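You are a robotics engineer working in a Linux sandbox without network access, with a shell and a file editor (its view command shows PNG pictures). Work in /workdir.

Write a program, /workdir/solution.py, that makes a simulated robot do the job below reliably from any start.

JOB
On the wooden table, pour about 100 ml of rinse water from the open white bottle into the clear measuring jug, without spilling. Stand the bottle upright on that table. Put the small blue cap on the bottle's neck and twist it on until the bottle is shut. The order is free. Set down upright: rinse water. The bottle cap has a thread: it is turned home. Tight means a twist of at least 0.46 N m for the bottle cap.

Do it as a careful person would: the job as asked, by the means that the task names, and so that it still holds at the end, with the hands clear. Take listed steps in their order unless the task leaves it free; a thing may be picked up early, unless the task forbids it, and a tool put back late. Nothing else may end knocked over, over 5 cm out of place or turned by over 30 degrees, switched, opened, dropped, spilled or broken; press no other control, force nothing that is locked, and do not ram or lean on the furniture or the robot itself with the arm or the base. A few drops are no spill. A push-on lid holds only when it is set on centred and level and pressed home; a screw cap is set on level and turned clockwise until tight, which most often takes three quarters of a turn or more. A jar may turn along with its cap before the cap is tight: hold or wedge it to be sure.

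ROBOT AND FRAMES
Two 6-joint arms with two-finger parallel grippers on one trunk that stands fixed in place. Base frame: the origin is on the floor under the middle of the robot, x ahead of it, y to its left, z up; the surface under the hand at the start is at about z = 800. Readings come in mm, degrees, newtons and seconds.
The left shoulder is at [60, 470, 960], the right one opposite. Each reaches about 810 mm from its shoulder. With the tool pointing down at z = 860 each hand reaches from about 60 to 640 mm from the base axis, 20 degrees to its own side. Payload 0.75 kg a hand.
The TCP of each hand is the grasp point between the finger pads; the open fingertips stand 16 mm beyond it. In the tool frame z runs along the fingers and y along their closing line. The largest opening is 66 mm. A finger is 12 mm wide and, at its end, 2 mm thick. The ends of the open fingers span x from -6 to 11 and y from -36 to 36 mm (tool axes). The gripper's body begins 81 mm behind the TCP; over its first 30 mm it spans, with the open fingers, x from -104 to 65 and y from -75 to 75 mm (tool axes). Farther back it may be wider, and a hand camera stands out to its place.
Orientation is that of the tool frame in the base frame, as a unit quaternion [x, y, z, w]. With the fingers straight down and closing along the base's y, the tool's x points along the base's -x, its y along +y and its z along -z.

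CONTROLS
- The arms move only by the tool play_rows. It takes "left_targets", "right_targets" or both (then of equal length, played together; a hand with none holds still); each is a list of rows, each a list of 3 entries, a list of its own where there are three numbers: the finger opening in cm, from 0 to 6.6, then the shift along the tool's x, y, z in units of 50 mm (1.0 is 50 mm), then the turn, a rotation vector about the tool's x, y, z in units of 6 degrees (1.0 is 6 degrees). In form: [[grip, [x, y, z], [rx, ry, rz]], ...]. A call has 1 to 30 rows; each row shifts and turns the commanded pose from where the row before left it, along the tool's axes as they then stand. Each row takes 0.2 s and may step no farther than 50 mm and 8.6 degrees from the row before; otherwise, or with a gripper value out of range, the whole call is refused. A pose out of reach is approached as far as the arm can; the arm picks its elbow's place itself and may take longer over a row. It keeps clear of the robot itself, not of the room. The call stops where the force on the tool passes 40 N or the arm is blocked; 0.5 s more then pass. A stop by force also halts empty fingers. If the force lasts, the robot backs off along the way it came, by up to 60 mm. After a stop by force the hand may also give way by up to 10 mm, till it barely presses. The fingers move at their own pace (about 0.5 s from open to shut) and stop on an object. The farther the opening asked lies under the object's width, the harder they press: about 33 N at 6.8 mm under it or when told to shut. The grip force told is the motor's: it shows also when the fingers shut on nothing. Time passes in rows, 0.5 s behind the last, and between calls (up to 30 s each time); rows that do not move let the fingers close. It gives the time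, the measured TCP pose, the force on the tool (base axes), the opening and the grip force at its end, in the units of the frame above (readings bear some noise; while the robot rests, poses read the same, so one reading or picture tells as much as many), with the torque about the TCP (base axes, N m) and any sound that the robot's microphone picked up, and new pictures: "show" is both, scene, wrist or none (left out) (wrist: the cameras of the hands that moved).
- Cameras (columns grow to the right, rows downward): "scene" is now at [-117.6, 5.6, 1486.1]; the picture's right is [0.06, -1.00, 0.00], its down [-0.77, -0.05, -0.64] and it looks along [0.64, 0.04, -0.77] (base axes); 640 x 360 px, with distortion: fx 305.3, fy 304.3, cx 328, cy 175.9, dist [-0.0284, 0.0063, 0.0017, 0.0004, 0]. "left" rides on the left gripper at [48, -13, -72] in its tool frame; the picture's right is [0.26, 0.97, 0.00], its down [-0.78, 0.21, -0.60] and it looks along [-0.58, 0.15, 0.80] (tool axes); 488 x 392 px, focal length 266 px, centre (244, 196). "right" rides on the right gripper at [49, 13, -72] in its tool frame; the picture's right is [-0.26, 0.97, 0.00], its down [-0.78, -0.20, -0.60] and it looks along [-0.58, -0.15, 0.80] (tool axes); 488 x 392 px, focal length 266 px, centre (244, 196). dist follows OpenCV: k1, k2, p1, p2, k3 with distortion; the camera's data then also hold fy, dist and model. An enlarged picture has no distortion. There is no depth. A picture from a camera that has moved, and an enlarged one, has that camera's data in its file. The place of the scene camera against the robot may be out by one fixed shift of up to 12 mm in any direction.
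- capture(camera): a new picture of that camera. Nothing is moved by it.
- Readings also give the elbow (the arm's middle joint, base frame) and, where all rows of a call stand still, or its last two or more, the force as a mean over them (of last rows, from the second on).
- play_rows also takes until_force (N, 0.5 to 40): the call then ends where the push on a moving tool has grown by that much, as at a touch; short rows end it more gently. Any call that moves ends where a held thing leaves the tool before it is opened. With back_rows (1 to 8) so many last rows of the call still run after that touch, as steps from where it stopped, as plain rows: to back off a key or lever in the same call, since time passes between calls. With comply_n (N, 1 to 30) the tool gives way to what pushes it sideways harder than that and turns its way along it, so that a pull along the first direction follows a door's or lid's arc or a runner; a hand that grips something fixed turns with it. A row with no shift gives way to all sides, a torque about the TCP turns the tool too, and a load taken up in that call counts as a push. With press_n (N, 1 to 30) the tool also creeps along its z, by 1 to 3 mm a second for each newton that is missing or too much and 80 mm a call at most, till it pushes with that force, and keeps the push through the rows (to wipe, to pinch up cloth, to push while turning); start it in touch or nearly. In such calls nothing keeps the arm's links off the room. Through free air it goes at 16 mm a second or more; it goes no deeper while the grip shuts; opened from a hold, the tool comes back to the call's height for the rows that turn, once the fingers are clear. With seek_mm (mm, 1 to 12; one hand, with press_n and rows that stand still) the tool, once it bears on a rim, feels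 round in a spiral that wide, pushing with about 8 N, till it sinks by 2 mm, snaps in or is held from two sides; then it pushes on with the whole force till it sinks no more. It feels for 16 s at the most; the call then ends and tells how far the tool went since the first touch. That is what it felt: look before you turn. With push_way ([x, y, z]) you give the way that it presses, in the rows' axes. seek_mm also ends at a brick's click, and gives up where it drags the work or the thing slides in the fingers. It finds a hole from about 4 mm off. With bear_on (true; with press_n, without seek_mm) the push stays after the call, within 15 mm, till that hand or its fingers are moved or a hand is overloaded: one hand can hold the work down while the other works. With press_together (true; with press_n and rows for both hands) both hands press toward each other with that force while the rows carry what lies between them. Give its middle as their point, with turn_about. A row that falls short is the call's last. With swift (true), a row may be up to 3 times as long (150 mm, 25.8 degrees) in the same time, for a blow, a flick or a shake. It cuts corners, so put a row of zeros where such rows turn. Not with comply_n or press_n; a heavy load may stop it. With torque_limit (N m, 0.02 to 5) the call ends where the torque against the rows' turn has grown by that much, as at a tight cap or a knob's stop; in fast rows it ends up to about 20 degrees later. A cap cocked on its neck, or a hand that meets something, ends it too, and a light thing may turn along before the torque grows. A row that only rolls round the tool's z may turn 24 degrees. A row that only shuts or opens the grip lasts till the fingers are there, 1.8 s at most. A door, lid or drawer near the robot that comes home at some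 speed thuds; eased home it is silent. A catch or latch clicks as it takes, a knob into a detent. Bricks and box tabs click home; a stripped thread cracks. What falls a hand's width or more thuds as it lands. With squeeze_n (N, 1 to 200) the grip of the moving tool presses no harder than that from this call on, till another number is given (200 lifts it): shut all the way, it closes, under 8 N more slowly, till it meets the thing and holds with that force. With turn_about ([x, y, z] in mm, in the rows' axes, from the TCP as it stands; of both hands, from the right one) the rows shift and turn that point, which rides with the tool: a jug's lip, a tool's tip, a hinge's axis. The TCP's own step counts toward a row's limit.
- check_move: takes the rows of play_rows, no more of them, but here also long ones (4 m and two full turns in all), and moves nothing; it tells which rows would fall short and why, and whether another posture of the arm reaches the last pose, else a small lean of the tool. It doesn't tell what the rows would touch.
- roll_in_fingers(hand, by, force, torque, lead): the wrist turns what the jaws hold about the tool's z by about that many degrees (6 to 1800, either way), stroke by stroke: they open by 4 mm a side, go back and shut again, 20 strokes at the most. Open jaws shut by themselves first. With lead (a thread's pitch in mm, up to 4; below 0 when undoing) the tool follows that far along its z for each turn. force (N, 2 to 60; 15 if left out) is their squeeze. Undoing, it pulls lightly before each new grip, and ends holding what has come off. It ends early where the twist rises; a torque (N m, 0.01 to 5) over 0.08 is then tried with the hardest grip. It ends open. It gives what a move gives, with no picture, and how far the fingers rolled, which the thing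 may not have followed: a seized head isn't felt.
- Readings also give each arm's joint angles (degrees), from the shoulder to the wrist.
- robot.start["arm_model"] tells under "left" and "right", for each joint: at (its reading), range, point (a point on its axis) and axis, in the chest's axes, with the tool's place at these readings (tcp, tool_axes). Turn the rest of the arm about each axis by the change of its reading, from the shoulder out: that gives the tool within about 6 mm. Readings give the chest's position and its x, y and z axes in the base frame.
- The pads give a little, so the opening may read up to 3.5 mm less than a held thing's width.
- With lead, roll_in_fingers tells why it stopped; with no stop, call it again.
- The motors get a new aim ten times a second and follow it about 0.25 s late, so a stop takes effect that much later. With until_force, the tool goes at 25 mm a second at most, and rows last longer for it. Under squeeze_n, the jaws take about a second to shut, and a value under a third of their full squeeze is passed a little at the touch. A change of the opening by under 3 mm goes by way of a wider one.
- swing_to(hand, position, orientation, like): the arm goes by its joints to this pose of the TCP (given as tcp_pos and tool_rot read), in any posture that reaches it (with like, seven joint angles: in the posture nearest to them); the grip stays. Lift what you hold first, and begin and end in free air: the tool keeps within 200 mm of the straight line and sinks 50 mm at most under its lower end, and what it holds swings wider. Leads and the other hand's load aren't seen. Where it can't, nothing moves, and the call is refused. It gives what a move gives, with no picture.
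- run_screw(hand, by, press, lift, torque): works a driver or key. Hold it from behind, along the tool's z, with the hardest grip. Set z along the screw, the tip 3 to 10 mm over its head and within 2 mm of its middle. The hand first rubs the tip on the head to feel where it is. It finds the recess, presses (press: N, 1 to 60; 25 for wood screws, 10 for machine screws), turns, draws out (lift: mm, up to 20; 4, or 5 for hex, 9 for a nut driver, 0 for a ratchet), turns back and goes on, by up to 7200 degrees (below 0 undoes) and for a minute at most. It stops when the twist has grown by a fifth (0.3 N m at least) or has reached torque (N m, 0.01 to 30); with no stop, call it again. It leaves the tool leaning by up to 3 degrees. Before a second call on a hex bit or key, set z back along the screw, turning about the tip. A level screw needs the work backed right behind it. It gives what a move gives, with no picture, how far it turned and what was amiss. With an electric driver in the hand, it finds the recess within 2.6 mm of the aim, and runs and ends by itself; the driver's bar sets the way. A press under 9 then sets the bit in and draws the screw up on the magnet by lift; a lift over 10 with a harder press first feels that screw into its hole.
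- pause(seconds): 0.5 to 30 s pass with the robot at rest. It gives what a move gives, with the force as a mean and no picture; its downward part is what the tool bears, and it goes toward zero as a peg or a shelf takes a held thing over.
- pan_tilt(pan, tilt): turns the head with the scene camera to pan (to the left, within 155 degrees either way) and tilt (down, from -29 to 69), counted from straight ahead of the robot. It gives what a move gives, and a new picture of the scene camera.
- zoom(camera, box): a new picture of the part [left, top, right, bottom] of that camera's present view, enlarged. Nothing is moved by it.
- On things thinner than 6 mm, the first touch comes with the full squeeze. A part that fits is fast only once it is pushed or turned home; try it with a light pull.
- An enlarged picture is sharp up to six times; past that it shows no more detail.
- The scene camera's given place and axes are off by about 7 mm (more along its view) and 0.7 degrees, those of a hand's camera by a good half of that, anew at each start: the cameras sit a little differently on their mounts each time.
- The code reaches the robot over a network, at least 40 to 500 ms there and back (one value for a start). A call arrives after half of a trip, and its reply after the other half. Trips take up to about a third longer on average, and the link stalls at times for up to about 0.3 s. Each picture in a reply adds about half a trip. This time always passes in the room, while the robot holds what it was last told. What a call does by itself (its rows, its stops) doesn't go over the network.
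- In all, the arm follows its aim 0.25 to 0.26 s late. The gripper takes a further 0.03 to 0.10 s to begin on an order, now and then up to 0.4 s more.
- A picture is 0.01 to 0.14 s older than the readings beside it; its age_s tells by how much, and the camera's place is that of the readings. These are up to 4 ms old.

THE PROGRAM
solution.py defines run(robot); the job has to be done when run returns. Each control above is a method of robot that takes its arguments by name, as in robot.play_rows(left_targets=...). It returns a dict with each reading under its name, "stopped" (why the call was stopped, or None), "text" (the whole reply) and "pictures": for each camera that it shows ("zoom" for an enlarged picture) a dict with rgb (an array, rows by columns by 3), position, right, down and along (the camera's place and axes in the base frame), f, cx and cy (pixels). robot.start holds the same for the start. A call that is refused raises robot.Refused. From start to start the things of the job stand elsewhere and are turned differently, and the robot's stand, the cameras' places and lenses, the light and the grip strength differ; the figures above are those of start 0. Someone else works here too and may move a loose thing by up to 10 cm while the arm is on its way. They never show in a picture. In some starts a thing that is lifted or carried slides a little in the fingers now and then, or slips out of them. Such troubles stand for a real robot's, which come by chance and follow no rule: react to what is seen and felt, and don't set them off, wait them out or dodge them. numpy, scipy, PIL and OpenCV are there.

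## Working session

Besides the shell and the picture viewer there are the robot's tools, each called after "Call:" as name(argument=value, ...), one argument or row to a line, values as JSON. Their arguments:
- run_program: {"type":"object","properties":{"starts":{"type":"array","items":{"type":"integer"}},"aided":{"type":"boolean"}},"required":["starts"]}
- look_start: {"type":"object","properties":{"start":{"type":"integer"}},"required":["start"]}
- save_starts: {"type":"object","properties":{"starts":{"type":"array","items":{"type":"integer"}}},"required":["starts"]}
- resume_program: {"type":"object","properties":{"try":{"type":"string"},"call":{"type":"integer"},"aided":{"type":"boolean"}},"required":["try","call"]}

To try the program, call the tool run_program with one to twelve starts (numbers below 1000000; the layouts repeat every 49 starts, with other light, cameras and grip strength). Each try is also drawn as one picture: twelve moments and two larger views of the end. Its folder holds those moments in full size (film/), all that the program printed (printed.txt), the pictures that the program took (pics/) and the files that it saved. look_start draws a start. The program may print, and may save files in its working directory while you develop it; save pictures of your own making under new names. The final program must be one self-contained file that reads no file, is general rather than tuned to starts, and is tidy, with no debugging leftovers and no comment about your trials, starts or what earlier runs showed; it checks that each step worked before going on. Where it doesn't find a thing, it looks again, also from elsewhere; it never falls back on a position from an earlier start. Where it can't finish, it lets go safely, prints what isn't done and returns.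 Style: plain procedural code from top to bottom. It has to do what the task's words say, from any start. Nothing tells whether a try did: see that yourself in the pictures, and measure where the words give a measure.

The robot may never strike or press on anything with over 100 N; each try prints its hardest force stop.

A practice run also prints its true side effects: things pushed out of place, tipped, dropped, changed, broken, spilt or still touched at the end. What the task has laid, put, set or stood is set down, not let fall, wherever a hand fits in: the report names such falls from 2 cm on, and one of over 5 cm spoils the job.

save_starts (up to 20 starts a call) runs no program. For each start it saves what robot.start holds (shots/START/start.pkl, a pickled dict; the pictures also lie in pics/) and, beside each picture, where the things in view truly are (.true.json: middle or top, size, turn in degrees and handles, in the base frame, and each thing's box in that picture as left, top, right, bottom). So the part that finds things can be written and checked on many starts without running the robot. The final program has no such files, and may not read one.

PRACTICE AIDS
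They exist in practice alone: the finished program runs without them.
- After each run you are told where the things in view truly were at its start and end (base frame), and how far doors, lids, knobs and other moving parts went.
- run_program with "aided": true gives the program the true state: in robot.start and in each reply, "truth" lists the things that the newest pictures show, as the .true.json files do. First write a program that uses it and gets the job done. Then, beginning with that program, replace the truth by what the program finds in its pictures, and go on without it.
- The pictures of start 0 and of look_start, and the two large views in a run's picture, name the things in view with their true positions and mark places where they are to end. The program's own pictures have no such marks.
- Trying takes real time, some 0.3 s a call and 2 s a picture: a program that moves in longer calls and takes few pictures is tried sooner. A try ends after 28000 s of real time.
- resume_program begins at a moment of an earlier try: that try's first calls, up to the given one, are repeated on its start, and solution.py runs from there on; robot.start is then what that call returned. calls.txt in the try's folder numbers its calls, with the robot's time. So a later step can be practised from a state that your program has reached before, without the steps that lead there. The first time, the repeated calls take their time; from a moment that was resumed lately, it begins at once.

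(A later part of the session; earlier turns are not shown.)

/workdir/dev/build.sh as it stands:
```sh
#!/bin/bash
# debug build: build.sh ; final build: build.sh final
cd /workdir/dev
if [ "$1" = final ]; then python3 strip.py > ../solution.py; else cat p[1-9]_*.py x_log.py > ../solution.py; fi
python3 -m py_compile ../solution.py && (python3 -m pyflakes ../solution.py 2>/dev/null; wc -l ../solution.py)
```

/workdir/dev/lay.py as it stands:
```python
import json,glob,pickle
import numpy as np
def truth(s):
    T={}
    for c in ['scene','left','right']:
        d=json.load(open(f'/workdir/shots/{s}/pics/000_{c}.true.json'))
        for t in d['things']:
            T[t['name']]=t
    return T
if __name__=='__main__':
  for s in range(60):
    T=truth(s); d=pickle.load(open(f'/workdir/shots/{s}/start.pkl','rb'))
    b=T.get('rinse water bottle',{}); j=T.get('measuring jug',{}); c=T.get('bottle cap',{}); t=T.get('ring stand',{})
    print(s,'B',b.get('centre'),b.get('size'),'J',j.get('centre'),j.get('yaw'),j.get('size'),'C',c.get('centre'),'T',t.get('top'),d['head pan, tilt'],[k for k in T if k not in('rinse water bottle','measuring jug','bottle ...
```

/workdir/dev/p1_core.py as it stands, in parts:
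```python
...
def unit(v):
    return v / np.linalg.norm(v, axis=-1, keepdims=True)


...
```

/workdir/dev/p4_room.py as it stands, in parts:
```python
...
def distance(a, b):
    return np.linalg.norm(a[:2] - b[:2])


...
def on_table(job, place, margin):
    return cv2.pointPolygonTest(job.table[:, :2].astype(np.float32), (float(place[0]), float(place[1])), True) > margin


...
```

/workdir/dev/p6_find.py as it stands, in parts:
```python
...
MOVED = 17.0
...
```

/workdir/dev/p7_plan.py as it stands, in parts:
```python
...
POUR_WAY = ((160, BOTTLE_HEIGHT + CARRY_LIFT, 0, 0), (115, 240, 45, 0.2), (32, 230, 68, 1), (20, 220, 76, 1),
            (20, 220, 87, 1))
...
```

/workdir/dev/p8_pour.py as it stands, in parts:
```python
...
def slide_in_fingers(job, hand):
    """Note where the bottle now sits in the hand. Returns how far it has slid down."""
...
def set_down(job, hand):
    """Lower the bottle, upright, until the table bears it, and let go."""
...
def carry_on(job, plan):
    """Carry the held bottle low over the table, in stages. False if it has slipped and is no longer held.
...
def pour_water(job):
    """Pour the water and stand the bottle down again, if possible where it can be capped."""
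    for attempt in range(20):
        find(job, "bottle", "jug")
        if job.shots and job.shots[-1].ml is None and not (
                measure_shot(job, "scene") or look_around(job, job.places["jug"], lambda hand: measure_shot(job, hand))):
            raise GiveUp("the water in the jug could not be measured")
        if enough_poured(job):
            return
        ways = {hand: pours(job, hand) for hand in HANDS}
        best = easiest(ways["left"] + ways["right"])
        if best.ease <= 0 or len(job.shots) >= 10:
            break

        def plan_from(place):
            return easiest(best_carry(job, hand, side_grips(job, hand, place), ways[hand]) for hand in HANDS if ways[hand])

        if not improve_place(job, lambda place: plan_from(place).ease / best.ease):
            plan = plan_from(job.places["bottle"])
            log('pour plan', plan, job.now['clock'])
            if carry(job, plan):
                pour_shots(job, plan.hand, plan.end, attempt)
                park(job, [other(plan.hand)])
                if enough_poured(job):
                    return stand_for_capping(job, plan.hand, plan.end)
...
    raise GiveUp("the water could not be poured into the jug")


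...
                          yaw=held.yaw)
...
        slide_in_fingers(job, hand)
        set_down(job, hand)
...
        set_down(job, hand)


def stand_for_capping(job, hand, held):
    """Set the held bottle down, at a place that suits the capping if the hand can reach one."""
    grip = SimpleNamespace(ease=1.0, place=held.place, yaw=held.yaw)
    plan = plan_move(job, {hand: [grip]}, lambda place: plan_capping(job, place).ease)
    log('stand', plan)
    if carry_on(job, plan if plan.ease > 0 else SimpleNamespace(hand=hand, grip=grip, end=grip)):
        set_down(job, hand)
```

```bash
cd /workdir/dev; timeout 500 python3 mock.py 1 1; cut -c1-330 /tmp/mock1.txt | head -70; cat t9.py v.py
```

```text
1 Not done: the water is not poured and the bottle is not shut | t 59 calls 19 cpu 95 gap -36 jug grips 1 0 ['moved jug [ 599. -213.  800.]']
  travel left [  0. -12.  80.   0. 100.   0.] [10]
  travel right [  0. -12.  80.   0. 100.   0.] [10]
pour plan namespace(ease=0.3936870056792539, hand='right', grip=namespace(ease=0.5828635586221018, place=array([568.,  61., 800.]), yaw=66.26813064177006), end=namespace(place=array([ 569.13916574, -108.54848764,  800.        ]), yaw=52.55030285612829, sense=-1, spin=8, watcher='left', watching=array([  7.35437207,  -0.26148273,
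  travel right [ 37.  35.  64. 106.  30.  72.] [10]
  settled right 0 [-0.1  0.   0.1  0.  -0.   0. ] [ 0.01  0.1  -0.03  0.01  0.02 -0.02]
  settled right 0 [-0.1 -0.1 -0.4 -0.   0.  -0. ] [ 0.01  0.1   0.03  0.01  0.02 -0.02]
  settled right 0 [-0.1 -0.1 -0.4 -0.   0.  -0. ] [ 0.01  0.1   0.03  0.01  0.02 -0.02]
  settled right 0 [-0.1 -0.1 -0.4 -0.   0.  -0. ] [ 0.01  0.1   0.03  0.01  0.02 -0.02]
gripped right 30.3 0 20.999999999999964
  carried 0 False [-0.1  0.  -2.9]
  carried 1 True [-0.1  0.2 -2.3]
  carried 2 True [-0.  0.  0.]
  travel left [  7.  -0.  79.  54.  69. 116.] [10]
  travel left [  0. -12.  80.   0. 100.   0.] [10]
  settled right 1 [-0.  -0.  -0.1 -0.   0.  -0. ] [-0.01  0.1   0.03  0.01  0.02 -0.02]
  down 6 0.0
  down 11 0.0
  travel right [  0. -12.  80.   0. 100.   0.] [10]
move 0.0 namespace(ease=0.0)
Not done: the water is not poured and the bottle is not shut, because no hand can bring the bottle to where it is needed.
from v import *
from lay import truth
import pickle
def mkjob(s):
    T=truth(s); d=pickle.load(open(f'/workdir/shots/{s}/start.pkl','rb')); p=d['pictures']['scene']
    t=np.array(T['ring stand']['top'][:2])
    job=new_job(SimpleNamespace(start=d)); job.scene_pose=(np.array(p['position']),picture_axes(p)); job.now={**d,**{h+'_joint angles':np.insert(PARKED,2,0) for h in HANDS}}
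    job.table=np.array([np.r_[t+np.array(c)*[650,440],800] for c in ((-1,-1),(1,-1),(1,1),(-1,1))])
    job.places=dict(jug=np.r_[T['measuring jug']['centre'][:2],800.]-12.5*toward(T['measuring jug']['yaw']),bottle=np.r_[T['rinse water bottle']['centre'][:2],800.],cap=np.r_[t+[-430,130],800.])
    return job
def f(g):
    if isinstance(g,SimpleNamespace): return '('+' '.join(f'{k[0:2]}={f(v)}' for k,v in vars(g).items())+')'
    if isinstance(g,str): return g[0]
    if isinstance(g,np.ndarray): return '%d,%d'%tuple(g[:2])
    return '%.2g'%g if abs(g)<1.01 else '%d'%g
if __name__=='__main__':
  for s in map(int,sys.argv[1:]) if len(sys.argv)>1 else range(49):
    try: job=mkjob(s)
    except KeyError as e: print(s,'missing',e); continue
    t0=time.process_time(); out=[]
    for n in range(3):
        ways={hand:pours(job,hand) for hand in HANDS}
        def plan_from(place):
            return easiest(best_carry(job, hand, side_grips(job, hand, place), ways[hand]) for hand in HANDS if ways[hand])
        plan=plan_from(job.places['bottle']); top=easiest(w for h in HANDS for w in ways[h])
        if plan.ease>0.3*top.ease: break
        mv = plan_move(job, {hand: side_grips(job, hand, job.places["bottle"]) for hand in HANDS}, lambda place: plan_from(place).ease/top.ease)
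        out.append('MOVE %.2f'%mv.ease+(' %s %s'%(mv.hand[0],f(mv.end.place)) if mv.ease else ''))
        if mv.ease<=0: break
        job.places['bottle']=mv.end.place
    if plan.ease<=0: print(s,out,'FAIL',f(top)); continue
    out.append('%s %.2f'%(plan.end.watcher,plan.end.clearness)); out.append('pour %.2f/%.2f %s spin %d grip %.2f str %.2f/%.2f'%(plan.ease,top.ease,plan.hand[0],plan.end.spin,plan.grip.ease,strength(plan.hand,*carry_pose(plan.grip.place,plan.grip.yaw,0)),min(strength(plan.hand,*p) for p in pour_poses(job.places['jug'],plan.end,POUR_WAY))))
    job.places['bottle']=plan.end.place
    mv=plan_move(job,{plan.hand:[SimpleNamespace(ease=1,place=plan.end.place,yaw=plan.end.yaw)]},lambda place: plan_capping(job,place).ease)
    out.append('stand %.2f %s'%(mv.ease,f(mv.end.place) if mv.ease else ''))
    if mv.ease>0: job.places['bottle']=mv.end.place
    c=plan_capping(job,job.places['bottle'])
    out.append('cap %.2f %s reach %s'%(c.ease,c.grip.hand[0] if c.ease else '-',[f(easiest(cap_grips(job,h,{'cap':job.places['cap']})).ease) for h in HANDS]))
    print(s,' | '.join(out),'cpu',round(time.process_time()-t0),flush=True)
import pickle,json,sys,time,glob,os
import numpy as np
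for _f in sorted(glob.glob('/workdir/dev/p[0-9]_*.py'))+['/workdir/dev/x_log.py']: exec(compile(open(_f).read(),_f,'exec'))
def V(p):
    if 'jpg' in p: p['rgb']=cv2.imdecode(p['jpg'],-1)
    return make_view(p,np.array(p['position']),p['axes'] if 'axes' in p else picture_axes(p))
def kept(run):
    if not run.startswith('/'): run=sorted(glob.glob('/workdir/runs/%s*'%run))[0]
    return [tuple(V(o) if isinstance(o,dict) and o.get('view') else o for o in k) for k in pickle.load(open(run+'/log.pkl','rb'))]
def dots(im,view,P,col=(0,255,0),s=1,rad=1):
    for u in project(view,P).reshape(-1,2):
        if np.abs(u).max()<5000: cv2.circle(im,(int((u[0]*s-.5)*16),int((u[1]*s-.5)*16)),int(rad*16),col,-1,cv2.LINE_AA,4)
def big(view,s=2): return cv2.resize(view.rgb,None,fx=s,fy=s,interpolation=cv2.INTER_CUBIC)
def save(ims,name='/workdir/dev/m.png',cols=3):
    w=max(i.shape[1] for i in ims);h=max(i.shape[0] for i in ims);rows=(len(ims)+cols-1)//cols
    W=np.zeros((h*rows,w*min(cols,len(ims)),3),np.uint8)
    for k,i in enumerate(ims): W[k//cols*h:k//cols*h+i.shape[0],k%cols*w:k%cols*w+i.shape[1]]=i if i.ndim==3 else i[...,None]
    cv2.imwrite(name,W[:,:,::-1])
```

```bash
cd /workdir/dev; python3 - <<'E'
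s=open('p8_pour.py').read()
old="""                slide_in_fingers(job, plan.hand)
                set_down(job, plan.hand)
    raise"""
new="""                stand_clear_of_jug(job, plan.hand, plan.end)
    raise"""
assert old in s
s=s.replace(old,new)
old="def stand_for_capping("
new='''def stand_clear_of_jug(job, hand, held):
    """Set the held bottle down where it is, or farther from the jug if that has been moved close to it."""
    jug, start = job.places["jug"], SimpleNamespace(place=held.place, yaw=held.yaw)
    end = SimpleNamespace(place=held.place + unit(held.place - jug) * max(POUR_WAY[0][0] - distance(held.place, jug), 0),
                          yaw=held.yaw)
    if distance(start.place, end.place) < MOVED or not on_table(job, end.place, 45):
        slide_in_fingers(job, hand)
        set_down(job, hand)
    elif carry_on(job, SimpleNamespace(hand=hand, grip=start, end=end)):
        set_down(job, hand)


def stand_for_capping('''
s=s.replace(old,new)
open('p8_pour.py','w').write(s)
E
./build.sh; timeout 300 python3 mock.py 1 1 7 10
```

```text
1738 ../solution.py
1 Done: about 93 ml are poured, the bottle stands upright and  | t 261 calls 122 cpu 12 gap -35 jug grips 2 1 ['moved jug [ 599. -213.  800.]']
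7 Done: about 98 ml are poured, the bottle stands upright and  | t 276 calls 133 cpu 17 gap 24 arms grips 3 1 ['moved jug [ 542. -180.  800.]']
10 Done: about 97 ml are poured, the bottle stands upright and  | t 243 calls 121 cpu 13 gap 24 arms grips 2 1 ['moved jug [ 554. -305.  800.]']
```

Call:
run_program(
  starts=[0,1,2,18,24,34],
)

```text
start 0: the program ran to its end; ended at 563 s after 324 calls; force stops 1, the hardest at 40 N; side effects: none; picture: runs/037_start0/film.png
truly, at the start (base frame, mm): rinse water bottle middle [464.0, 37.0, 894.0], turned -25.0 degrees; measuring jug middle [719.0, -169.0, 872.0], turned -81.0 degrees; ring stand top [850.0, 50.0, 800.0], turned -90.0 degrees; bottle cap middle [420.0, 180.0, 808.0], turned -90.0 degrees
truly, at the end (base frame, mm): rinse water bottle middle [602.0, -60.0, 894.0], turned -56.0 degrees; measuring jug middle [719.0, -169.0, 872.0], turned -81.0 degrees; ring stand top [850.0, 50.0, 800.0], turned -90.0 degrees
l=86.36250000000001), namespace(tilt=79.94994031230512, cut_short=False, ml=86.73)]
  in hand right 1.0 [-0.1  0.8 -0.  -0.   0.1] slide 1.7 opening 29.8 504.9
  confirm jug scene 0.7 [ 721.  -150.7  800. ]
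  tilted 80.39 79.45 [-1.4  1.  10.3] 29.8 29.8 511.7
  back [ 1.  -0.6 -9.9]
  level left 0.78 [ 724.5 -150.   800. ] 86.7 0.104 515.8
  level left 0.78 [ 724.6 -150.1  800. ] 87.5 0.104 518.2
SHOT [namespace(tilt=81.10578825491793, cut_short=False, ml=55.125), namespace(tilt=81.9908699860787, cut_short=False, ml=73.5), namespace(tilt=82.36986563188162, cut_short=False, ml=86.73), namespace(tilt=81.80390094822054, cut_short=False, ml=85.995), namespace(tilt=81.21424062997016, cut_short=False, ml=85.995), namespace(tilt=80.95753243560242, cut_short=False, ml=86.73), namespace(tilt=80.4603763319844, cut_short=False, ml=86.36250000000001), namespace(tilt=79.94994031230512, cut_short=False, ml=86.73), namespace(tilt=79.44735853619883, cut_short=False, ml=87.0975)]
  in hand right 0.97 [-0.1  0.8  0.  -0.1  0.1] slide 1.7 opening 29.8 518.2
  confirm jug scene 0.73 [ 721.  -150.7  800. ]
  tilted 79.86 79.4 [-1.8  1.2 10.8] 29.8 29.8 525.1
  back [  1.3  -1.7 -11.1]
  level left 0.78 [ 724.7 -150.2  800. ] 86.7 0.103 529.2
  level left 0.81 [ 724.7 -150.   800. ] 87.5 0.105 531.7
SHOT [namespace(tilt=81.10578825491793, cut_short=False, ml=55.125), namespace(tilt=81.9908699860787, cut_short=False, ml=73.5), namespace(tilt=82.36986563188162, cut_short=False, ml=86.73), namespace(tilt=81.80390094822054, cut_short=False, ml=85.995), namespace(tilt=81.21424062997016, cut_short=False, ml=85.995), namespace(tilt=80.95753243560242, cut_short=False, ml=86.73), namespace(tilt=80.4603763319844, cut_short=False, ml=86.36250000000001), namespace(tilt=79.94994031230512, cut_short=False, ml=86.73), namespace(tilt=79.44735853619883, cut_short=False, ml=87.0975), namespace(tilt=79.39612801765595, cut_short=False, ml=87.0975)]
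  halfway [ 0.5 -2.3  4.6]
  travel left [  0. -12.  80.   0. 100.   0.] [10]
  in hand right 0.97 [ 0.1  0.8 -0.3 -0.2 -0.1] slide 2.0 opening 29.8 543.4
  settled right 0 [ 1.4 -0.8 -1.5  0.1 -0.1 -0.2] [ 0.05 -0.05  0.53  0.56  1.5  -2.27]
  down 6 0.3
  down 11 0.1
  travel right [  0. -12.  80.   0. 100.   0.] [10]
  confirm bottle scene 0.91 [608.9 -56.8 800. ]
  confirm jug scene 0.82 [ 721.  -150.6  800. ]
Not done: the water is not poured and the bottle is not shut, because the water could not be poured into the jug.
cpu 98 wall 832 calls 324

start 1: the program ran to its end; ended at 631 s after 373 calls; force stops 0; side effects: none; picture: runs/037_start1/film.png
truly, at the start (base frame, mm): rinse water bottle middle [568.0, 61.0, 894.0], turned 11.0 degrees; measuring jug middle [705.0, -197.0, 872.0], turned 45.0 degrees; ring stand top [900.0, 50.0, 800.0], turned -90.0 degrees; bottle cap middle [470.0, 180.0, 808.0], turned -90.0 degrees
truly, at the end (base frame, mm): rinse water bottle middle [348.0, 89.0, 894.0], turned 37.0 degrees; measuring jug middle [705.0, -197.0, 872.0], turned 45.0 degrees; ring stand top [900.0, 50.0, 800.0], turned -90.0 degrees; bottle cap middle [348.0, 89.0, 984.0], turned 145.0 degrees
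[0.  0.6] 564.3
CHECKPOINT seated call 331 clock 564.3 cpu 114 wall 856
  twist 12.0 0.09 [-0.11, -0.03, -0.15] 35.7 51.1 [347.3  85.8 995.3] 945.7
  twist 24.0 0.09 [-0.1, 0.02, -0.12] 35.7 51.1 [347.3  85.9 995.2] 945.7
  twist 36.0 0.08 [-0.09, -0.06, -0.06] 35.7 51.1 [347.5  85.9 995. ] 945.7
  twist 48.0 0.08 [-0.05, 0.0, -0.16] 35.7 51.1 [347.3  86.  995. ] 945.7
  twist 60.0 0.08 [-0.08, -0.02, -0.1] 35.7 51.1 [347.2  86.  994.9] 945.7
  twist 72.0 0.08 [-0.1, 0.03, -0.09] 35.7 51.1 [346.9  86.2 995. ] 945.9
  twist 84.0 0.06 [-0.13, 0.0, -0.09] 35.6 51.3 [346.6  86.3 994.9] 946.0
  twist 96.0 0.11 [-0.06, -0.07, -0.2] 35.6 51.3 [346.5  86.3 994.8] 946.1
  twist 108.0 0.11 [-0.1, -0.07, -0.17] 35.6 51.3 [346.3  86.3 994.7] 946.3
  twist 120.0 0.09 [-0.06, -0.11, -0.18] 35.6 50.8 [346.2  86.4 994.4] 946.3
  twist 132.0 0.09 [-0.03, -0.27, -0.17] 35.6 50.8 [346.1  86.3 994.3] 946.4
  twist 144.0 0.08 [-0.06, -0.2, -0.16] 35.6 50.8 [346.   86.2 994.2] 946.4
  twist 156.0 0.1 [-0.09, -0.2, -0.08] 35.6 51.0 [345.6  86.2 993.9] 946.4
  twist 168.0 0.08 [-0.01, -0.21, -0.17] 35.6 51.0 [345.3  86.2 993.9] 946.6
  twist 180.0 0.06 [-0.07, 0.0, -0.03] 35.6 51.0 [345.2  86.  993.6] 946.5
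  twist 192.0 0.11 [-0.03, -0.04, -0.2] 35.6 51.0 [344.8  86.1 993.7] 946.6
  twist 204.0 0.09 [-0.04, -0.12, -0.1] 35.6 51.0 [344.9  86.  993.5] 946.5
  twist 216.0 0.05 [-0.02, -0.16, 0.06] 35.6 51.0 [344.9  85.9 993.3] 946.5
  twist 228.0 0.07 [-0.02, -0.11, -0.11] 35.6 51.0 [344.8  85.9 993.2] 946.5
  twist 240.0 0.11 [-0.03, -0.13, -0.14] 35.6 51.0 [345.   86.  993.2] 946.5
  twist 252.0 0.41 [-0.04, 0.02, -0.33] 35.6 51.0 [345.3  86.  993. ] 946.6
  twist 257.0 0.57 [-0.07, 0.06, -0.38] 35.6 50.7 [345.3  86.  993. ] 946.6
  twist 262.0 0.68 [-0.12, 0.15, -0.29] 35.6 50.7 [345.4  86.2 992.9] 946.7
  twist 267.0 0.75 [-0.01, 0.18, -0.28] 35.6 50.2 [345.6  86.3 992.8] 946.9
  twist 272.0 0.53 [-0.05, 0.12, -0.25] 35.6 49.0 [347.   87.3 992.7] 947.4
  twist 277.0 0.79 [0.15, -0.07, -0.51] 35.6 48.1 [347.8  88.3 993. ] 948.0
  cap in hand 0.62 [-0.4  0.2 18.6] lean [-0.8  0.6] pivot [-0.4 -0.8] 35.6 601.9
twisted 0.7936146182062023 277.0
  travel left [  0. -12.  80.   0. 100.   0.] [10]
  travel right [  0. -12.  80.   0. 100.   0.] [10]
  confirm bottle scene 0.75 [350.5  87.9 800. ]
  confirm bottle scene 0.71 [350.5  87.9 800. ]
final 0.6 [ 0.4  0.2 -2.8] [ 0.6 -1.5]
Done: about 115 ml are poured, the bottle stands upright and its cap is tight.
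cpu 116 wall 923 calls 373

start 2: the program ran to its end; ended at 579 s after 317 calls; force stops 0; side effects: none; picture: runs/037_start2/film.png
truly, at the start (base frame, mm): rinse water bottle middle [347.0, 49.0, 894.0], turned 135.0 degrees; measuring jug middle [423.0, -134.0, 872.0], turned 52.0 degrees; ring stand top [950.0, 150.0, 800.0], turned -90.0 degrees
truly, at the end (base frame, mm): rinse water bottle middle [368.0, 122.0, 894.0], turned 122.0 degrees; measuring jug middle [423.0, -134.0, 872.0], turned 52.0 degrees; ring stand top [950.0, 150.0, 800.0], turned -90.0 degrees; bottle cap middle [368.0, 122.0, 984.0], turned 130.0 degrees
 in hand 0.67 [-0.8  0.5 18.1] lean [0.4 0.4] pivot [-0.4 -0.5] 35.8 508.4
seated? [-1.1 -0.  -9. ] [0.4 0.4] 508.4
CHECKPOINT seated call 276 clock 508.4 cpu 110 wall 716
  twist 12.0 0.06 [-0.04, 0.01, 0.08] 35.8 55.3 [379.4 120.5 995.5] 941.8
  twist 24.0 0.05 [-0.05, 0.03, 0.06] 35.8 55.3 [379.1 120.5 995.3] 941.9
  twist 36.0 0.02 [-0.05, -0.12, 0.01] 35.8 55.6 [378.9 120.6 995.2] 941.9
  twist 48.0 0.12 [0.03, -0.13, -0.01] 35.7 55.6 [378.9 120.7 995. ] 941.9
  twist 60.0 0.07 [0.02, -0.05, -0.2] 35.7 55.6 [378.8 120.8 994.9] 941.9
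  twist 72.0 0.09 [0.01, -0.11, -0.07] 35.7 55.6 [378.7 121.  994.8] 942.0
  twist 84.0 0.09 [0.02, -0.02, -0.15] 35.7 55.6 [378.9 120.9 994.8] 942.0
  twist 96.0 0.09 [0.03, -0.03, -0.22] 35.7 55.3 [378.9 121.1 994.7] 941.7
  twist 108.0 0.09 [0.05, -0.05, -0.22] 35.7 55.3 [378.9 121.3 994.5] 941.8
  twist 120.0 0.08 [0.02, 0.0, -0.18] 35.7 55.3 [378.9 121.4 994.4] 941.8
  twist 132.0 0.05 [0.03, 0.04, -0.13] 35.7 55.3 [379.2 121.6 994.2] 941.8
  twist 144.0 0.11 [-0.01, -0.01, -0.04] 35.7 55.3 [379.2 121.7 994.1] 941.8
  twist 156.0 0.13 [0.02, -0.06, -0.09] 35.7 55.3 [379.3 121.7 994. ] 941.8
  twist 168.0 0.05 [-0.01, -0.05, -0.08] 35.7 55.3 [379.3 121.8 993.9] 941.8
  twist 180.0 0.12 [-0.04, 0.14, -0.05] 35.7 55.3 [379.5 121.8 993.7] 941.7
  twist 192.0 0.1 [0.05, -0.03, -0.1] 35.7 55.3 [379.5 122.1 993.6] 941.8
  twist 204.0 0.11 [0.07, 0.03, -0.11] 35.7 55.3 [379.6 122.1 993.5] 941.8
  twist 216.0 0.04 [0.04, 0.02, -0.06] 35.7 55.3 [379.6 122.1 993.3] 941.7
  twist 228.0 0.1 [0.02, 0.07, -0.09] 35.7 55.3 [379.6 122.2 993.3] 941.8
  twist 240.0 0.12 [0.09, -0.03, -0.19] 35.7 55.3 [379.7 122.2 993.1] 941.8
  twist 252.0 0.53 [0.08, 0.04, -0.46] 35.7 55.3 [379.6 122.4 993.1] 941.9
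  twist 257.0 0.61 [-0.02, 0.21, -0.38] 35.7 55.4 [379.6 122.8 993.2] 942.1
  twist 262.0 0.75 [0.05, 0.18, -0.44] 35.7 55.3 [380.  123.1 993.1] 942.3
  twist 267.0 0.64 [0.12, 0.15, -0.54] 35.7 54.0 [380.2 123.2 993.1] 943.3
  twist 272.0 0.87 [0.05, 0.02, -0.73] 35.8 53.7 [380.7 123.7 993.1] 943.7
  cap in hand 0.62 [-0.4  0.3 17.8] lean [-0.2  0.9] pivot [-0.  -0.9] 35.8 547.3
twisted 0.8737167867332881 272.0
  travel left [  0. -12.  80.   0. 100.   0.] [10]
  travel right [  0. -12.  80.   0. 100.   0.] [10]
  confirm bottle scene 0.7 [380. 124. 800.]
  confirm bottle scene 0.67 [380. 124. 800.]
final 0.67 [ 1.1  0.3 -3.5] [0.1 0.7]
Done: about 93 ml are poured, the bottle stands upright and its cap is tight.
cpu 112 wall 793 calls 317

start 18: the program ran to its end; ended at 1283 s after 644 calls; force stops 0; side effects: none; picture: runs/037_start18/film.png
truly, at the start (base frame, mm): rinse water bottle middle [562.0, 71.0, 894.0], turned -119.0 degrees; measuring jug middle [568.0, -130.0, 872.0], turned 107.0 degrees; ring stand top [1000.0, 50.0, 800.0], turned -90.0 degrees
truly, at the end (base frame, mm): rinse water bottle middle [554.0, 13.0, 894.0], turned -61.0 degrees; measuring jug middle [568.0, -130.0, 872.0], turned 107.0 degrees; ring stand top [1000.0, 50.0, 800.0], turned -90.0 degrees
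d 87.0 85.96 [-0.1  1.9 -5.3] 30.1 30.1 1217.9
  back [-1.1 -2.2  6.2]
  level left 0.79 [ 572.  -144.5  800. ] 46.3 0.11 1222.6
  level left 0.81 [ 572.  -144.6  800. ] 45.6 0.11 1225.5
SHOT [namespace(tilt=80.77552873639459, cut_short=False, ml=8.820000000000004), namespace(tilt=83.39100313919457, cut_short=False, ml=7.717500000000002), namespace(tilt=85.93665563646447, cut_short=False, ml=45.57000000000001), namespace(tilt=86.40970969397145, cut_short=False, ml=40.792500000000004), namespace(tilt=86.78352689201506, cut_short=False, ml=44.46750000000001), namespace(tilt=86.77022597821683, cut_short=False, ml=44.83500000000001), namespace(tilt=86.77896659613519, cut_short=False, ml=45.57000000000001), namespace(tilt=86.54724059760652, cut_short=False, ml=46.6725), namespace(tilt=85.95906211015341, cut_short=False, ml=45.9375)]
  in hand right 0.7 [ 0.3  2.  -0.1  0.2 -0.4] slide 5.9 opening 30.1 1225.5
  confirm jug scene 0.61 [ 570.9 -145.4  800. ]
  tilted 87.0 86.65 [-0.1  0.8 -5.1] 30.1 30.1 1234.4
  back [-1.1 -1.7  5.2]
  level left 0.81 [ 572.1 -144.7  800. ] 46.3 0.109 1239.0
  level left 0.79 [ 572.1 -144.6  800. ] 46.3 0.11 1241.9
SHOT [namespace(tilt=80.77552873639459, cut_short=False, ml=8.820000000000004), namespace(tilt=83.39100313919457, cut_short=False, ml=7.717500000000002), namespace(tilt=85.93665563646447, cut_short=False, ml=45.57000000000001), namespace(tilt=86.40970969397145, cut_short=False, ml=40.792500000000004), namespace(tilt=86.78352689201506, cut_short=False, ml=44.46750000000001), namespace(tilt=86.77022597821683, cut_short=False, ml=44.83500000000001), namespace(tilt=86.77896659613519, cut_short=False, ml=45.57000000000001), namespace(tilt=86.54724059760652, cut_short=False, ml=46.6725), namespace(tilt=85.95906211015341, cut_short=False, ml=45.9375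), namespace(tilt=86.64565360942863, cut_short=False, ml=46.305)]
  halfway [-0.6  0.1 -1.7]
  travel left [  0. -12.  80.   0. 100.   0.] [10]
  in hand right 0.7 [ 0.3  1.8  0.   0.2 -0.4] slide 5.8 opening 30.0 1257.3
  settled right 1 [-0.3  0.4 -0.5 -0.2 -0.   0.2] [-0.2  -1.02 -0.   -0.69  0.22  0.17]
  down 6 -3.2
  down 11 -3.3
  down 16 -3.1
  travel right [  0. -12.  80.   0. 100.   0.] [10]
  confirm bottle scene 0.0 [522.8   8.  800. ]
  confirm bottle scene 0.86 [554.8  12.3 800. ]
  confirm jug scene 0.61 [ 570.9 -145.4  800. ]
Not done: the water is not poured and the bottle is not shut, because the water could not be poured into the jug.
cpu 179 wall 1479 calls 644

start 24: the program ran to its end; ended at 1402 s after 737 calls; force stops 0; side effects: none; picture: runs/037_start24/film.png
truly, at the start (base frame, mm): rinse water bottle middle [672.0, 144.0, 894.0], turned -173.0 degrees; measuring jug middle [545.0, -217.0, 872.0], turned -120.0 degrees; ring stand top [900.0, 50.0, 800.0], turned -90.0 degrees; bottle cap middle [470.0, 180.0, 808.0], turned -90.0 degrees
truly, at the end (base frame, mm): rinse water bottle middle [346.0, 82.0, 894.0], turned -133.0 degrees; measuring jug middle [545.0, -217.0, 872.0], turned -120.0 degrees; ring stand top [900.0, 50.0, 800.0], turned -90.0 degrees; bottle cap middle [346.0, 82.0, 984.0], turned 149.0 degrees
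 19. ] lean [-0.6  0.1] pivot [-0.2  0.6] 36.0 1328.9
seated? [-0.2 -0.4 -8.1] [-0.6  0.1] 1328.9
CHECKPOINT seated call 696 clock 1328.9 cpu 186 wall 1380
  twist 12.0 0.04 [0.0, -0.05, 0.15] 36.0 53.2 [351.2  77.8 997.9] 945.3
  twist 24.0 0.04 [0.07, -0.23, 0.04] 36.0 53.2 [351.4  77.9 998. ] 945.3
  twist 36.0 0.1 [-0.02, -0.16, 0.02] 36.0 53.2 [351.5  78.1 997.8] 945.4
  twist 48.0 0.08 [-0.03, -0.12, 0.05] 36.0 53.2 [351.7  78.  997.6] 945.4
  twist 60.0 0.08 [0.0, -0.15, 0.06] 36.0 53.2 [351.9  77.8 997.5] 945.4
  twist 72.0 0.04 [0.0, -0.11, -0.04] 36.0 53.2 [352.1  77.6 997.2] 945.4
  twist 84.0 0.06 [0.0, -0.29, -0.14] 36.0 53.2 [351.9  77.5 997.2] 945.5
  twist 96.0 0.09 [-0.02, -0.27, -0.19] 36.0 53.2 [351.8  77.4 997.2] 945.5
  twist 108.0 0.11 [-0.05, -0.21, -0.17] 36.0 53.2 [351.7  77.3 997.1] 945.5
  twist 120.0 0.14 [-0.1, -0.22, 0.02] 36.0 53.2 [351.4  76.9 997. ] 945.5
  twist 132.0 0.09 [-0.06, -0.23, -0.14] 36.0 53.2 [351.   76.7 996.8] 945.5
  twist 144.0 0.1 [-0.09, -0.21, -0.16] 36.0 53.2 [350.7  76.5 996.9] 945.8
  twist 156.0 0.07 [-0.23, 0.08, -0.08] 36.0 53.2 [349.8  76.5 996.3] 945.8
  twist 168.0 0.04 [-0.19, 0.06, -0.11] 36.0 53.3 [349.5  76.4 996.2] 945.8
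  twist 180.0 0.05 [-0.18, 0.11, -0.1] 36.0 53.3 [349.3  76.1 996. ] 945.8
  twist 192.0 0.1 [-0.15, -0.03, -0.35] 36.0 53.3 [349.1  76.1 996.1] 945.8
  twist 204.0 0.12 [-0.13, 0.04, -0.17] 36.0 53.3 [348.9  76.  996. ] 945.8
  twist 216.0 0.1 [-0.12, 0.1, -0.11] 36.0 53.3 [348.8  76.  995.9] 945.8
  twist 228.0 0.04 [-0.11, -0.01, -0.04] 36.0 53.3 [348.7  75.9 995.6] 945.7
  twist 240.0 0.08 [-0.11, 0.07, 0.05] 36.0 53.3 [348.6  75.8 995.7] 945.7
  twist 252.0 0.35 [-0.07, -0.1, -0.28] 36.0 53.3 [348.4  76.  995.5] 945.6
  twist 257.0 0.54 [-0.15, 0.01, -0.21] 36.0 53.3 [348.3  76.2 995.5] 945.6
  twist 262.0 0.72 [-0.11, 0.03, -0.35] 36.0 52.8 [348.2  76.9 995.4] 945.7
  twist 267.0 0.7 [-0.05, 0.06, -0.31] 36.0 52.8 [348.7  77.2 995.3] 945.8
  twist 272.0 0.85 [-0.09, 0.19, -0.39] 36.0 52.7 [349.3  77.9 995.5] 946.0
  cap in hand 0.61 [-0.2  0.2 18.4] lean [-0.2  0.6] pivot [ 0.2 -0.3] 36.0 1369.2
twisted 0.8526659823888498 272.0
  travel left [  0. -12.  80.   0. 100.   0.] [10]
  travel right [  0. -12.  80.   0. 100.   0.] [10]
  confirm bottle scene 0.86 [350.3  78.4 800. ]
  confirm bottle scene 0.81 [350.3  78.3 800. ]
final 0.62 [ 0.1  0.1 -2.3] [ 0.2 -0.7]
Done: about 108 ml are poured, the bottle stands upright and its cap is tight.
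cpu 188 wall 1447 calls 737

start 34: the program ran to its end; ended at 954 s after 542 calls; force stops 0; side effects: none; picture: runs/037_start34/film.png
truly, at the start (base frame, mm): rinse water bottle middle [639.0, 313.0, 894.0], turned 39.0 degrees; measuring jug middle [698.0, 129.0, 872.0], turned -53.0 degrees; ring stand top [850.0, 250.0, 800.0], turned -90.0 degrees; bottle cap middle [420.0, 380.0, 808.0], turned -90.0 degrees
truly, at the end (base frame, mm): rinse water bottle middle [691.0, 297.0, 894.0], turned 13.0 degrees; measuring jug middle [698.0, 129.0, 872.0], turned -53.0 degrees; ring stand top [850.0, 250.0, 800.0], turned -90.0 degrees; bottle cap middle [420.0, 380.0, 808.0], turned -90.0 degrees
90.0375), namespace(tilt=81.56098517747849, cut_short=False, ml=89.67)]
  in hand left 0.97 [ 0.1  1.1 -0.  -0.  -0.1] slide 2.9 opening 29.3 892.6
  confirm jug scene 0.78 [697.2 138.5 800. ]
  tilted 81.96 81.28 [-1.2  0.5 11.9] 29.3 29.3 899.9
  back [  1.   -1.5 -10.6]
  level right 0.8 [687.8 136.3 800. ] 89.7 0.104 904.2
  level right 0.74 [688.3 136.7 800. ] 91.1 0.101 906.7
SHOT [namespace(tilt=81.03946183119915, cut_short=False, ml=50.347500000000004), namespace(tilt=82.42246769704133, cut_short=False, ml=75.3375), namespace(tilt=82.42113183470858, cut_short=False, ml=79.7475), namespace(tilt=82.81130789937653, cut_short=False, ml=89.30250000000001), namespace(tilt=82.59037079676821, cut_short=False, ml=91.14), namespace(tilt=82.03883968981, cut_short=False, ml=91.14), namespace(tilt=81.90435841403486, cut_short=False, ml=90.0375), namespace(tilt=81.56098517747849, cut_short=False, ml=89.67), namespace(tilt=81.2848077261362, cut_short=False, ml=90.405)]
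  in hand left 0.97 [ 0.1  1.1  0.  -0.  -0.1] slide 2.9 opening 29.3 906.7
  confirm jug scene 0.82 [697.3 138.5 800. ]
  tilted 81.68 81.03 [-1.3  1.2 11.7] 29.3 29.8 914.0
  back [ -0.1  -0.7 -11.1]
  level right 0.66 [688.6 137.1 800. ] 91.9 0.101 918.3
  level right 0.76 [688.7 137.1 800. ] 92.6 0.101 920.9
SHOT [namespace(tilt=81.03946183119915, cut_short=False, ml=50.347500000000004), namespace(tilt=82.42246769704133, cut_short=False, ml=75.3375), namespace(tilt=82.42113183470858, cut_short=False, ml=79.7475), namespace(tilt=82.81130789937653, cut_short=False, ml=89.30250000000001), namespace(tilt=82.59037079676821, cut_short=False, ml=91.14), namespace(tilt=82.03883968981, cut_short=False, ml=91.14), namespace(tilt=81.90435841403486, cut_short=False, ml=90.0375), namespace(tilt=81.56098517747849, cut_short=False, ml=89.67), namespace(tilt=81.2848077261362, cut_short=False, ml=90.405), namespace(tilt=81.0334505673581, cut_short=False, ml=92.2425)]
  halfway [0.3 1.2 3.4]
  travel right [  0. -12.  80.   0. 100.   0.] [10]
  in hand left 0.97 [ 0.1  0.9  0.2 -0.1 -0. ] slide 2.7 opening 29.8 932.6
  settled left 0 [ 1.1 -0.8 -0.7 -0.5  0.1 -0.2] [ 0.08 -1.05 -0.37 -0.13 -0.3   0.11]
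  down 6 -0.2
  down 11 -0.3
  travel left [  0. -12.  80.   0. 100.   0.] [10]
  confirm bottle scene 0.79 [692.9 293.2 800. ]
  confirm jug scene 0.82 [697.3 138.6 800. ]
Not done: the water is not poured and the bottle is not shut, because the water could not be poured into the jug.
cpu 117 wall 1170 calls 542
```

```bash
cd /workdir; grep -v -e '^  twist' -e '^SHOT' runs/037_start0/printed.txt | cut -c1-210 | sed -n 1,175p
```

```text
  travel left [  0. -12.  80.   0. 100.   0.] [10]
  travel right [  0. -12.  80.   0. 100.   0.] [10]
  travel left [ 17.  18.  45.   0. 100. -95.] [10]
  travel left [16. 28. 42. 65. 78. 95.] [10]
  travel left [ 15. -19. 116.  89.  42.  65.] [10]
  travel left [ 40. -15. 105.   0.  85.  -5.] [10]
  travel left [  65.  -28.  118.  -85.   36. -105.] [10]
  travel left [  66.   28.   38.  -76.   84. -125.] [10]
  travel left [62. 16. 46.  4. 96. 75.] [10]
  travel left [  0. -12.  80.   0. 100.   0.] [10]
  travel right [ 17.  18.  45.   0. 100. -95.] [10]
  travel right [16. 28. 42. 65. 78. 95.] [10]
  travel right [ 15. -19. 116.  89.  42.  75.] [10]
  travel right [ 40. -15. 105.   0.  85. -15.] [10]
  travel right [  65.  -28.  118.  -85.   36. -105.] [10]
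  travel right [  66.   28.   38.  -76.   84. -115.] [10]
  travel right [62. 16. 46.  4. 96. 65.] [10]
  travel right [  0. -12.  80.   0. 100.   0.] [10]
calibrated 0.21 [-0.47 -0.61 -0.41 -6.97 -7.58 19.11] [-0.69  0.02 -0.35  0.27  1.27 -1.39] [ 2.87  0.47 -0.54 -7.17 -1.85  4.14]
CHECKPOINT calibrated call 56 clock 178.4 cpu 68 wall 222
  confirm bottle scene 0.9 [467.6  39.5 800. ]
  confirm jug scene 0.97 [ 721.6 -150.5  800. ]
  confirm cap scene 0.93 [419.9 183.6 800. ]
  confirm bottle scene 0.9 [467.6  39.5 800. ]
  confirm jug scene 0.97 [ 721.6 -150.5  800. ]
pour plan namespace(ease=0.12427141059612341, hand='right', grip=namespace(ease=1.0, place=array([467.60086096,  39.49414632, 800.        ]), yaw=81.33981159762385), end=namespace(place=array([575.68731095, -84
  travel right [ 36.  23.  84. 106.  47.  67.] [10]
  confirm jug scene 0.32 [ 721.7 -150.4  800. ]
  confirm cap scene 0.92 [420.  183.6 800. ]
  sight bottle right 0.89 [466.2  38.1 989.4] [-1.4 -1.4  1.4]
  settled right 0 [ 1.5  0.3 -0.8  0.2  0.2 -0.3] [ 0.08 -0.47 -0.2   0.36 -0.04 -0.38]
  sight bottle right 0.91 [465.3  37.1 990.5] [-0.9 -1.   1.2]
  settled right 4 [-1.1 -0.1  0.4 -0.1 -0.3  0.2] [ 0.05 -1.01  0.64  0.45  0.37 -0.83]
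  sight bottle right 1.0 [465.   36.8 990.7] [-0.3 -0.3  0.2]
  settled right 3 [-0.   0.3 -0.8  0.  -0.1  0.1] [ 0.05 -0.93  0.29  0.18  0.05 -0.69]
  settled right 0 [-0.   0.3 -0.8  0.  -0.1  0.1] [ 0.05 -0.93  0.29  0.18  0.05 -0.69]
gripped right 29.8 33.4 215.3
  in hand right 1.0 [ 0.1 -0.4 -1.1  0.1 -0.1] slide 1.1 opening 29.8 215.3
  confirm jug scene 0.92 [ 721.6 -150.5  800. ]
  carried 0 True [  0.7  -0.1 -15.1]
  in hand right 1.0 [ 0.3 -0.2 -0.7  0.1 -0.3] slide 1.8 opening 29.7 217.8
  carried 0 True [-0.8 -0.4 -1.3]
  in hand right 1.0 [ 0.3 -0.2 -0.   0.1 -0.3] slide 1.8 opening 29.7 219.4
  carried 1 True [-2.5  0.2 -0.4]
  in hand right 0.87 [ -0.4   1.1 -16.1  -0.    0.3] slide 17.9 opening 27.4 222.1
  down 6 4.9
  down 11 -3.4
  down 16 -6.5
  travel right [  0. -12.  80.   0. 100.   0.] [10]
  confirm bottle scene 0.86 [525.3 -15.5 800. ]
  confirm jug scene 0.97 [ 721.6 -150.5  800. ]
pour plan namespace(ease=0.12576169126410794, hand='right', grip=namespace(ease=1.0, place=array([525.25612953, -15.4813355 , 800.        ]), yaw=74.33115857551329), end=namespace(place=array([575.68731095, -84
  travel right [ 29.  23.  84. 106.  48.  67.] [10]
  confirm jug scene 0.96 [ 721.6 -150.5  800. ]
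  confirm cap scene 0.93 [419.9 183.6 800. ]
  sight bottle right 0.96 [523.5 -17.  990.9] [-1.8 -1.5  0.2]
  settled right 0 [ 1.5 -2.   1.3  0.3 -0.2 -0.3] [-0.07 -0.67 -0.04 -0.19 -0.13  0.04]
  sight bottle right 1.0 [522.5 -17.3 990.3] [-1.  -0.3 -0.6]
  settled right 2 [-0.8  0.6 -0.6  0.1  0.1  0. ] [-0.03 -0.88  0.01  0.05 -0.08 -0.27]
  sight bottle right 0.98 [522.1 -17.6 990.1] [-0.3 -0.3 -0.2]
  settled right 2 [-0.2  0.1  0.1 -0.1 -0.2 -0.3] [-0.13 -0.93  0.44  0.02 -0.14 -0.62]
  settled right 0 [-0.2  0.1  0.1 -0.1 -0.2 -0.3] [-0.13 -0.93  0.44  0.02 -0.14 -0.62]
gripped right 30.1 32.6 261.4
  in hand right 1.0 [ 0.  -0.3  0.7  0.1  0. ] slide -0.7 opening 30.1 261.4
  confirm jug scene 0.26 [ 725.8 -157.   800. ]
  carried 0 True [  0.5  -1.3 -17.2]
  in hand right 1.0 [ 0.1 -0.2 -0.7  0.1 -0.1] slide 0.0 opening 30.1 266.4
  carried 0 True [-2.4 -0.3 -2.6]
  in hand right 1.0 [ 0.2 -0.2 -0.   0.  -0.2] slide 0.0 opening 30.1 268.6
  carried 1 True [0.3 0.3 2.6]
  in hand right 1.0 [ 0.2 -0.2 -0.   0.1 -0.2] slide 0.1 opening 30.1 271.4
  travel left [ 29.  37.  49.  36.  52. 134.] [10]
  in hand right 1.0 [ 0.2 -0.2 -0.   0.1 -0.2] slide 0.1 opening 30.1 277.4
  confirm jug scene 0.22 [ 721.5 -147.1  800. ]
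  confirm jug left 0.99 [ 724.  -149.6  800. ]
  settled right 1 [ 0.1  0.3 -0.7  0.2  0.2 -0.2] [ 0.14 -1.22 -0.72  0.17 -0.2   2.18]
  in hand right 0.97 [ -0.4   1.5 -11.9   0.    0.3] slide 12.0 opening 27.9 285.8
STOPPED right stopped in row 4 (right hand): the force on the tool passed its limit at 40 N (the reading 287.4 [-19.7, -4.9, -3.3] [ 15.5  45.3  62.9 104.3  46.8 129.3]
  halfway [ 47.6 -19.9 -34.6]
  travel left [  0. -12.  80.   0. 100.   0.] [10]
  in hand right 0.97 [-0.4  1.1 -0.1 -0.1  0.4] slide 12.0 opening 27.9 297.1
  settled right 1 [ 0.5 -0.6 -0.8 -0.1  0.   0. ] [-0.12 -0.19  0.54 -0.07  0.96 -2.06]
  down 6 -5.1
  down 11 -5.2
  down 16 -5.2
  travel right [  0. -12.  80.   0. 100.   0.] [10]
  confirm bottle scene 0.88 [583.1 -80.3 800. ]
  confirm jug scene 0.6 [ 721.9 -151.   800. ]
  confirm jug right 0.18 [ 719.8 -159.2  800. ]
  confirm jug scene 0.57 [ 721.5 -150.8  800. ]
  travel left [  60.   42.   41.  -36.   56. -134.] [10]
  travel left [ 28.  37.  49.  36.  52. 134.] [-4, 9]
  confirm jug left 0.69 [ 724.9 -150.9  800. ]
  travel left [  0. -12.  80.   0. 100.   0.] [10]
pour plan namespace(ease=0.06628546478644765, hand='right', grip=namespace(ease=0.9393394156130199, place=array([583.13576094, -80.28422318, 800.        ]), yaw=66.68467630918971), end=namespace(place=array([59
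  travel right [ 22.  23.  84. 106.  47.  67.] [10]
  confirm jug scene 0.6 [ 721.6 -150.7  800. ]
  confirm jug scene 0.6 [ 721.5 -150.8  800. ]
  confirm cap scene 0.92 [420.  183.6 800. ]
  sight bottle right 0.91 [581.5 -81.6 990.5] [-1.7 -1.3  0.4]
  settled right 1 [ 0.3 -1.4  1.5 -0.1 -0.1  0. ] [-0.    0.65  0.2   0.07  0.72 -2.15]
  sight bottle right 0.96 [580.  -81.6 989.7] [-1.5 -0.  -0.8]
  settled right 1 [ 0.2 -0.2 -0.3  0.   0.2 -0. ] [-0.05  0.7   0.42 -0.07  0.32 -2.08]
  sight bottle right 1.0 [579.6 -81.6 989.5] [-0.4 -0.  -0.2]
  settled right 0 [-0.1 -0.3 -0.5  0.   0.2 -0. ] [-0.05  0.7   0.42 -0.07  0.32 -2.08]
  settled right 0 [-0.1 -0.3 -0.5  0.   0.2 -0. ] [-0.05  0.7   0.42 -0.07  0.32 -2.08]
gripped right 29.8 33.4 370.7
  in hand right 0.97 [-0.  -0.5  0.1  0.1  0.1] slide -0.1 opening 29.8 370.7
  confirm jug scene 0.28 [ 735.5 -154.6  800. ]
  carried 0 True [  0.8  -0.4 -21.5]
  in hand right 1.0 [ 0.1 -0.1 -0.9  0.1 -0.1] slide 0.8 opening 29.8 375.3
  carried 0 True [-0.6 -0.   2.8]
  in hand right 1.0 [ 0.2 -0.1 -0.1  0.1 -0.2] slide 0.9 opening 29.8 377.4
  carried 1 True [ 0.6 -1.6  4.2]
  in hand right 1.0 [ 0.2 -0.1  0.   0.2 -0.2] slide 0.9 opening 29.8 379.6
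  travel left [  2.  -2.  80.  55.  72. 115.] [10]
  in hand right 1.0 [ 0.2 -0.1 -0.   0.2 -0.2] slide 0.9 opening 29.8 385.6
  confirm jug scene 0.32 [ 720.5 -149.1  800. ]
  confirm jug left 1.0 [ 726.2 -149.6  800. ]
  settled right 1 [-0.7 -0.2  0.6  0.1 -0.2  0.1] [ 0.19 -1.21  1.21  1.95  0.44 -1.66]
  in hand right 0.94 [-0.1  0.8 -0.6 -0.   0. ] slide 1.5 opening 29.8 393.9
  confirm jug scene 0.97 [ 721.9 -150.5  800. ]
  tilted 81.3 81.11 [-0.8  0.1  2.1] 29.8 29.7 400.6
  back [  3.1  -1.5 -10.6]
  level left 0.77 [ 724.4 -150.7  800. ] 56.6 0.102 404.8
  level left 0.81 [ 723.8 -150.2  800. ] 53.7 0.106 407.3
  in hand right 1.0 [-0.1  0.8 -0.1 -0.1  0.1] slide 1.6 opening 29.7 407.3
  confirm jug scene 0.68 [ 720.8 -150.6  800. ]
  tilted 83.2 81.99 [-3.8  1.6 12.6] 29.7 29.7 414.6
  back [  2.5  -1.2 -10.5]
  level left 0.7 [ 725.3 -149.8  800. ] 74.2 0.104 418.8
  level left 0.74 [ 724.6 -149.4  800. ] 72.8 0.106 421.3
  in hand right 0.97 [-0.2  0.8 -0.  -0.   0.2] slide 1.6 opening 29.7 421.3
  confirm jug scene 0.77 [ 721.  -150.8  800. ]
  tilted 83.12 82.37 [-2.   0.1 12.7] 29.7 29.7 428.6
  back [  3.   -0.7 -10.1]
  level left 0.8 [ 725.  -150.8  800. ] 86.7 0.107 432.8
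  level left 0.76 [ 725.2 -150.7  800. ] 86.7 0.107 435.4
  in hand right 1.0 [-0.2  0.8 -0.  -0.1  0.2] slide 1.7 opening 29.7 435.4
  confirm jug scene 0.71 [ 721.  -150.7  800. ]
  tilted 82.81 81.8 [-3.5  0.7 13. ] 29.7 29.7 442.8
  back [  2.4  -0.7 -11.7]
  level left 0.78 [ 724.6 -150.2  800. ] 86.0 0.107 447.0
  level left 0.81 [ 724.6 -150.3  800. ] 86.0 0.106 449.5
  in hand right 1.0 [-0.2  0.8  0.  -0.1  0.2] slide 1.6 opening 29.7 449.5
  confirm jug scene 0.75 [ 720.9 -150.7  800. ]
  tilted 82.28 81.21 [-3.   0.9 11. ] 29.7 29.7 456.6
  back [ 3.8 -1.6 -9.5]
  level left 0.81 [ 724.9 -150.3  800. ] 86.0 0.105 460.8
  level left 0.76 [ 724.9 -150.5  800. ] 86.0 0.106 463.3
  in hand right 1.0 [-0.1  0.8 -0.1 -0.   0.1] slide 1.7 opening 29.7 463.3
  confirm jug scene 0.7 [ 721.  -150.7  800. ]
  tilted 81.69 80.96 [-2.8 -0.4  9.7] 29.7 29.7 470.3
  back [  2.1  -0.5 -11.4]
  level left 0.8 [ 725.2 -150.5  800. ] 86.7 0.106 474.5
  level left 0.83 [ 725.1 -150.5  800. ] 86.7 0.106 476.9
  in hand right 1.0 [-0.1  0.8 -0.  -0.   0.1] slide 1.7 opening 29.7 476.9
  confirm jug scene 0.68 [ 721.  -150.7  800. ]
  tilted 81.39 80.46 [-3.1  1.5 12.9] 29.7 29.7 484.1
  back [  2.6  -1.1 -11.6]
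  level left 0.8 [ 724.3 -150.   800. ] 86.7 0.103 488.3
  level left 0.74 [ 724.3 -150.   800. ] 86.0 0.102 490.8
  in hand right 1.0 [-0.1  0.8  0.  -0.1  0.1] slide 1.7 opening 29.8 490.8
  confirm jug scene 0.75 [ 721.  -150.7  800. ]
  tilted 80.91 79.95 [-1.8  0.6 11.7] 29.8 29.8 498.1
  back [  2.   -0.7 -11.3]
  level left 0.74 [ 724.5 -150.   800. ] 86.7 0.104 502.3
  level left 0.78 [ 724.6 -150.1  800. ] 86.7 0.103 504.9
  in hand right 1.0 [-0.1  0.8 -0.  -0.   0.1] slide 1.7 opening 29.8 504.9
  confirm jug scene 0.7 [ 721.  -150.7  800. ]
  tilted 80.39 79.45 [-1.4  1.  10.3] 29.8 29.8 511.7
  back [ 1.  -0.6 -9.9]
  level left 0.78 [ 724.5 -150.   800. ] 86.7 0.104 515.8
  level left 0.78 [ 724.6 -150.1  800. ] 87.5 0.104 518.2
  in hand right 0.97 [-0.1  0.8  0.  -0.1  0.1] slide 1.7 opening 29.8 518.2
```

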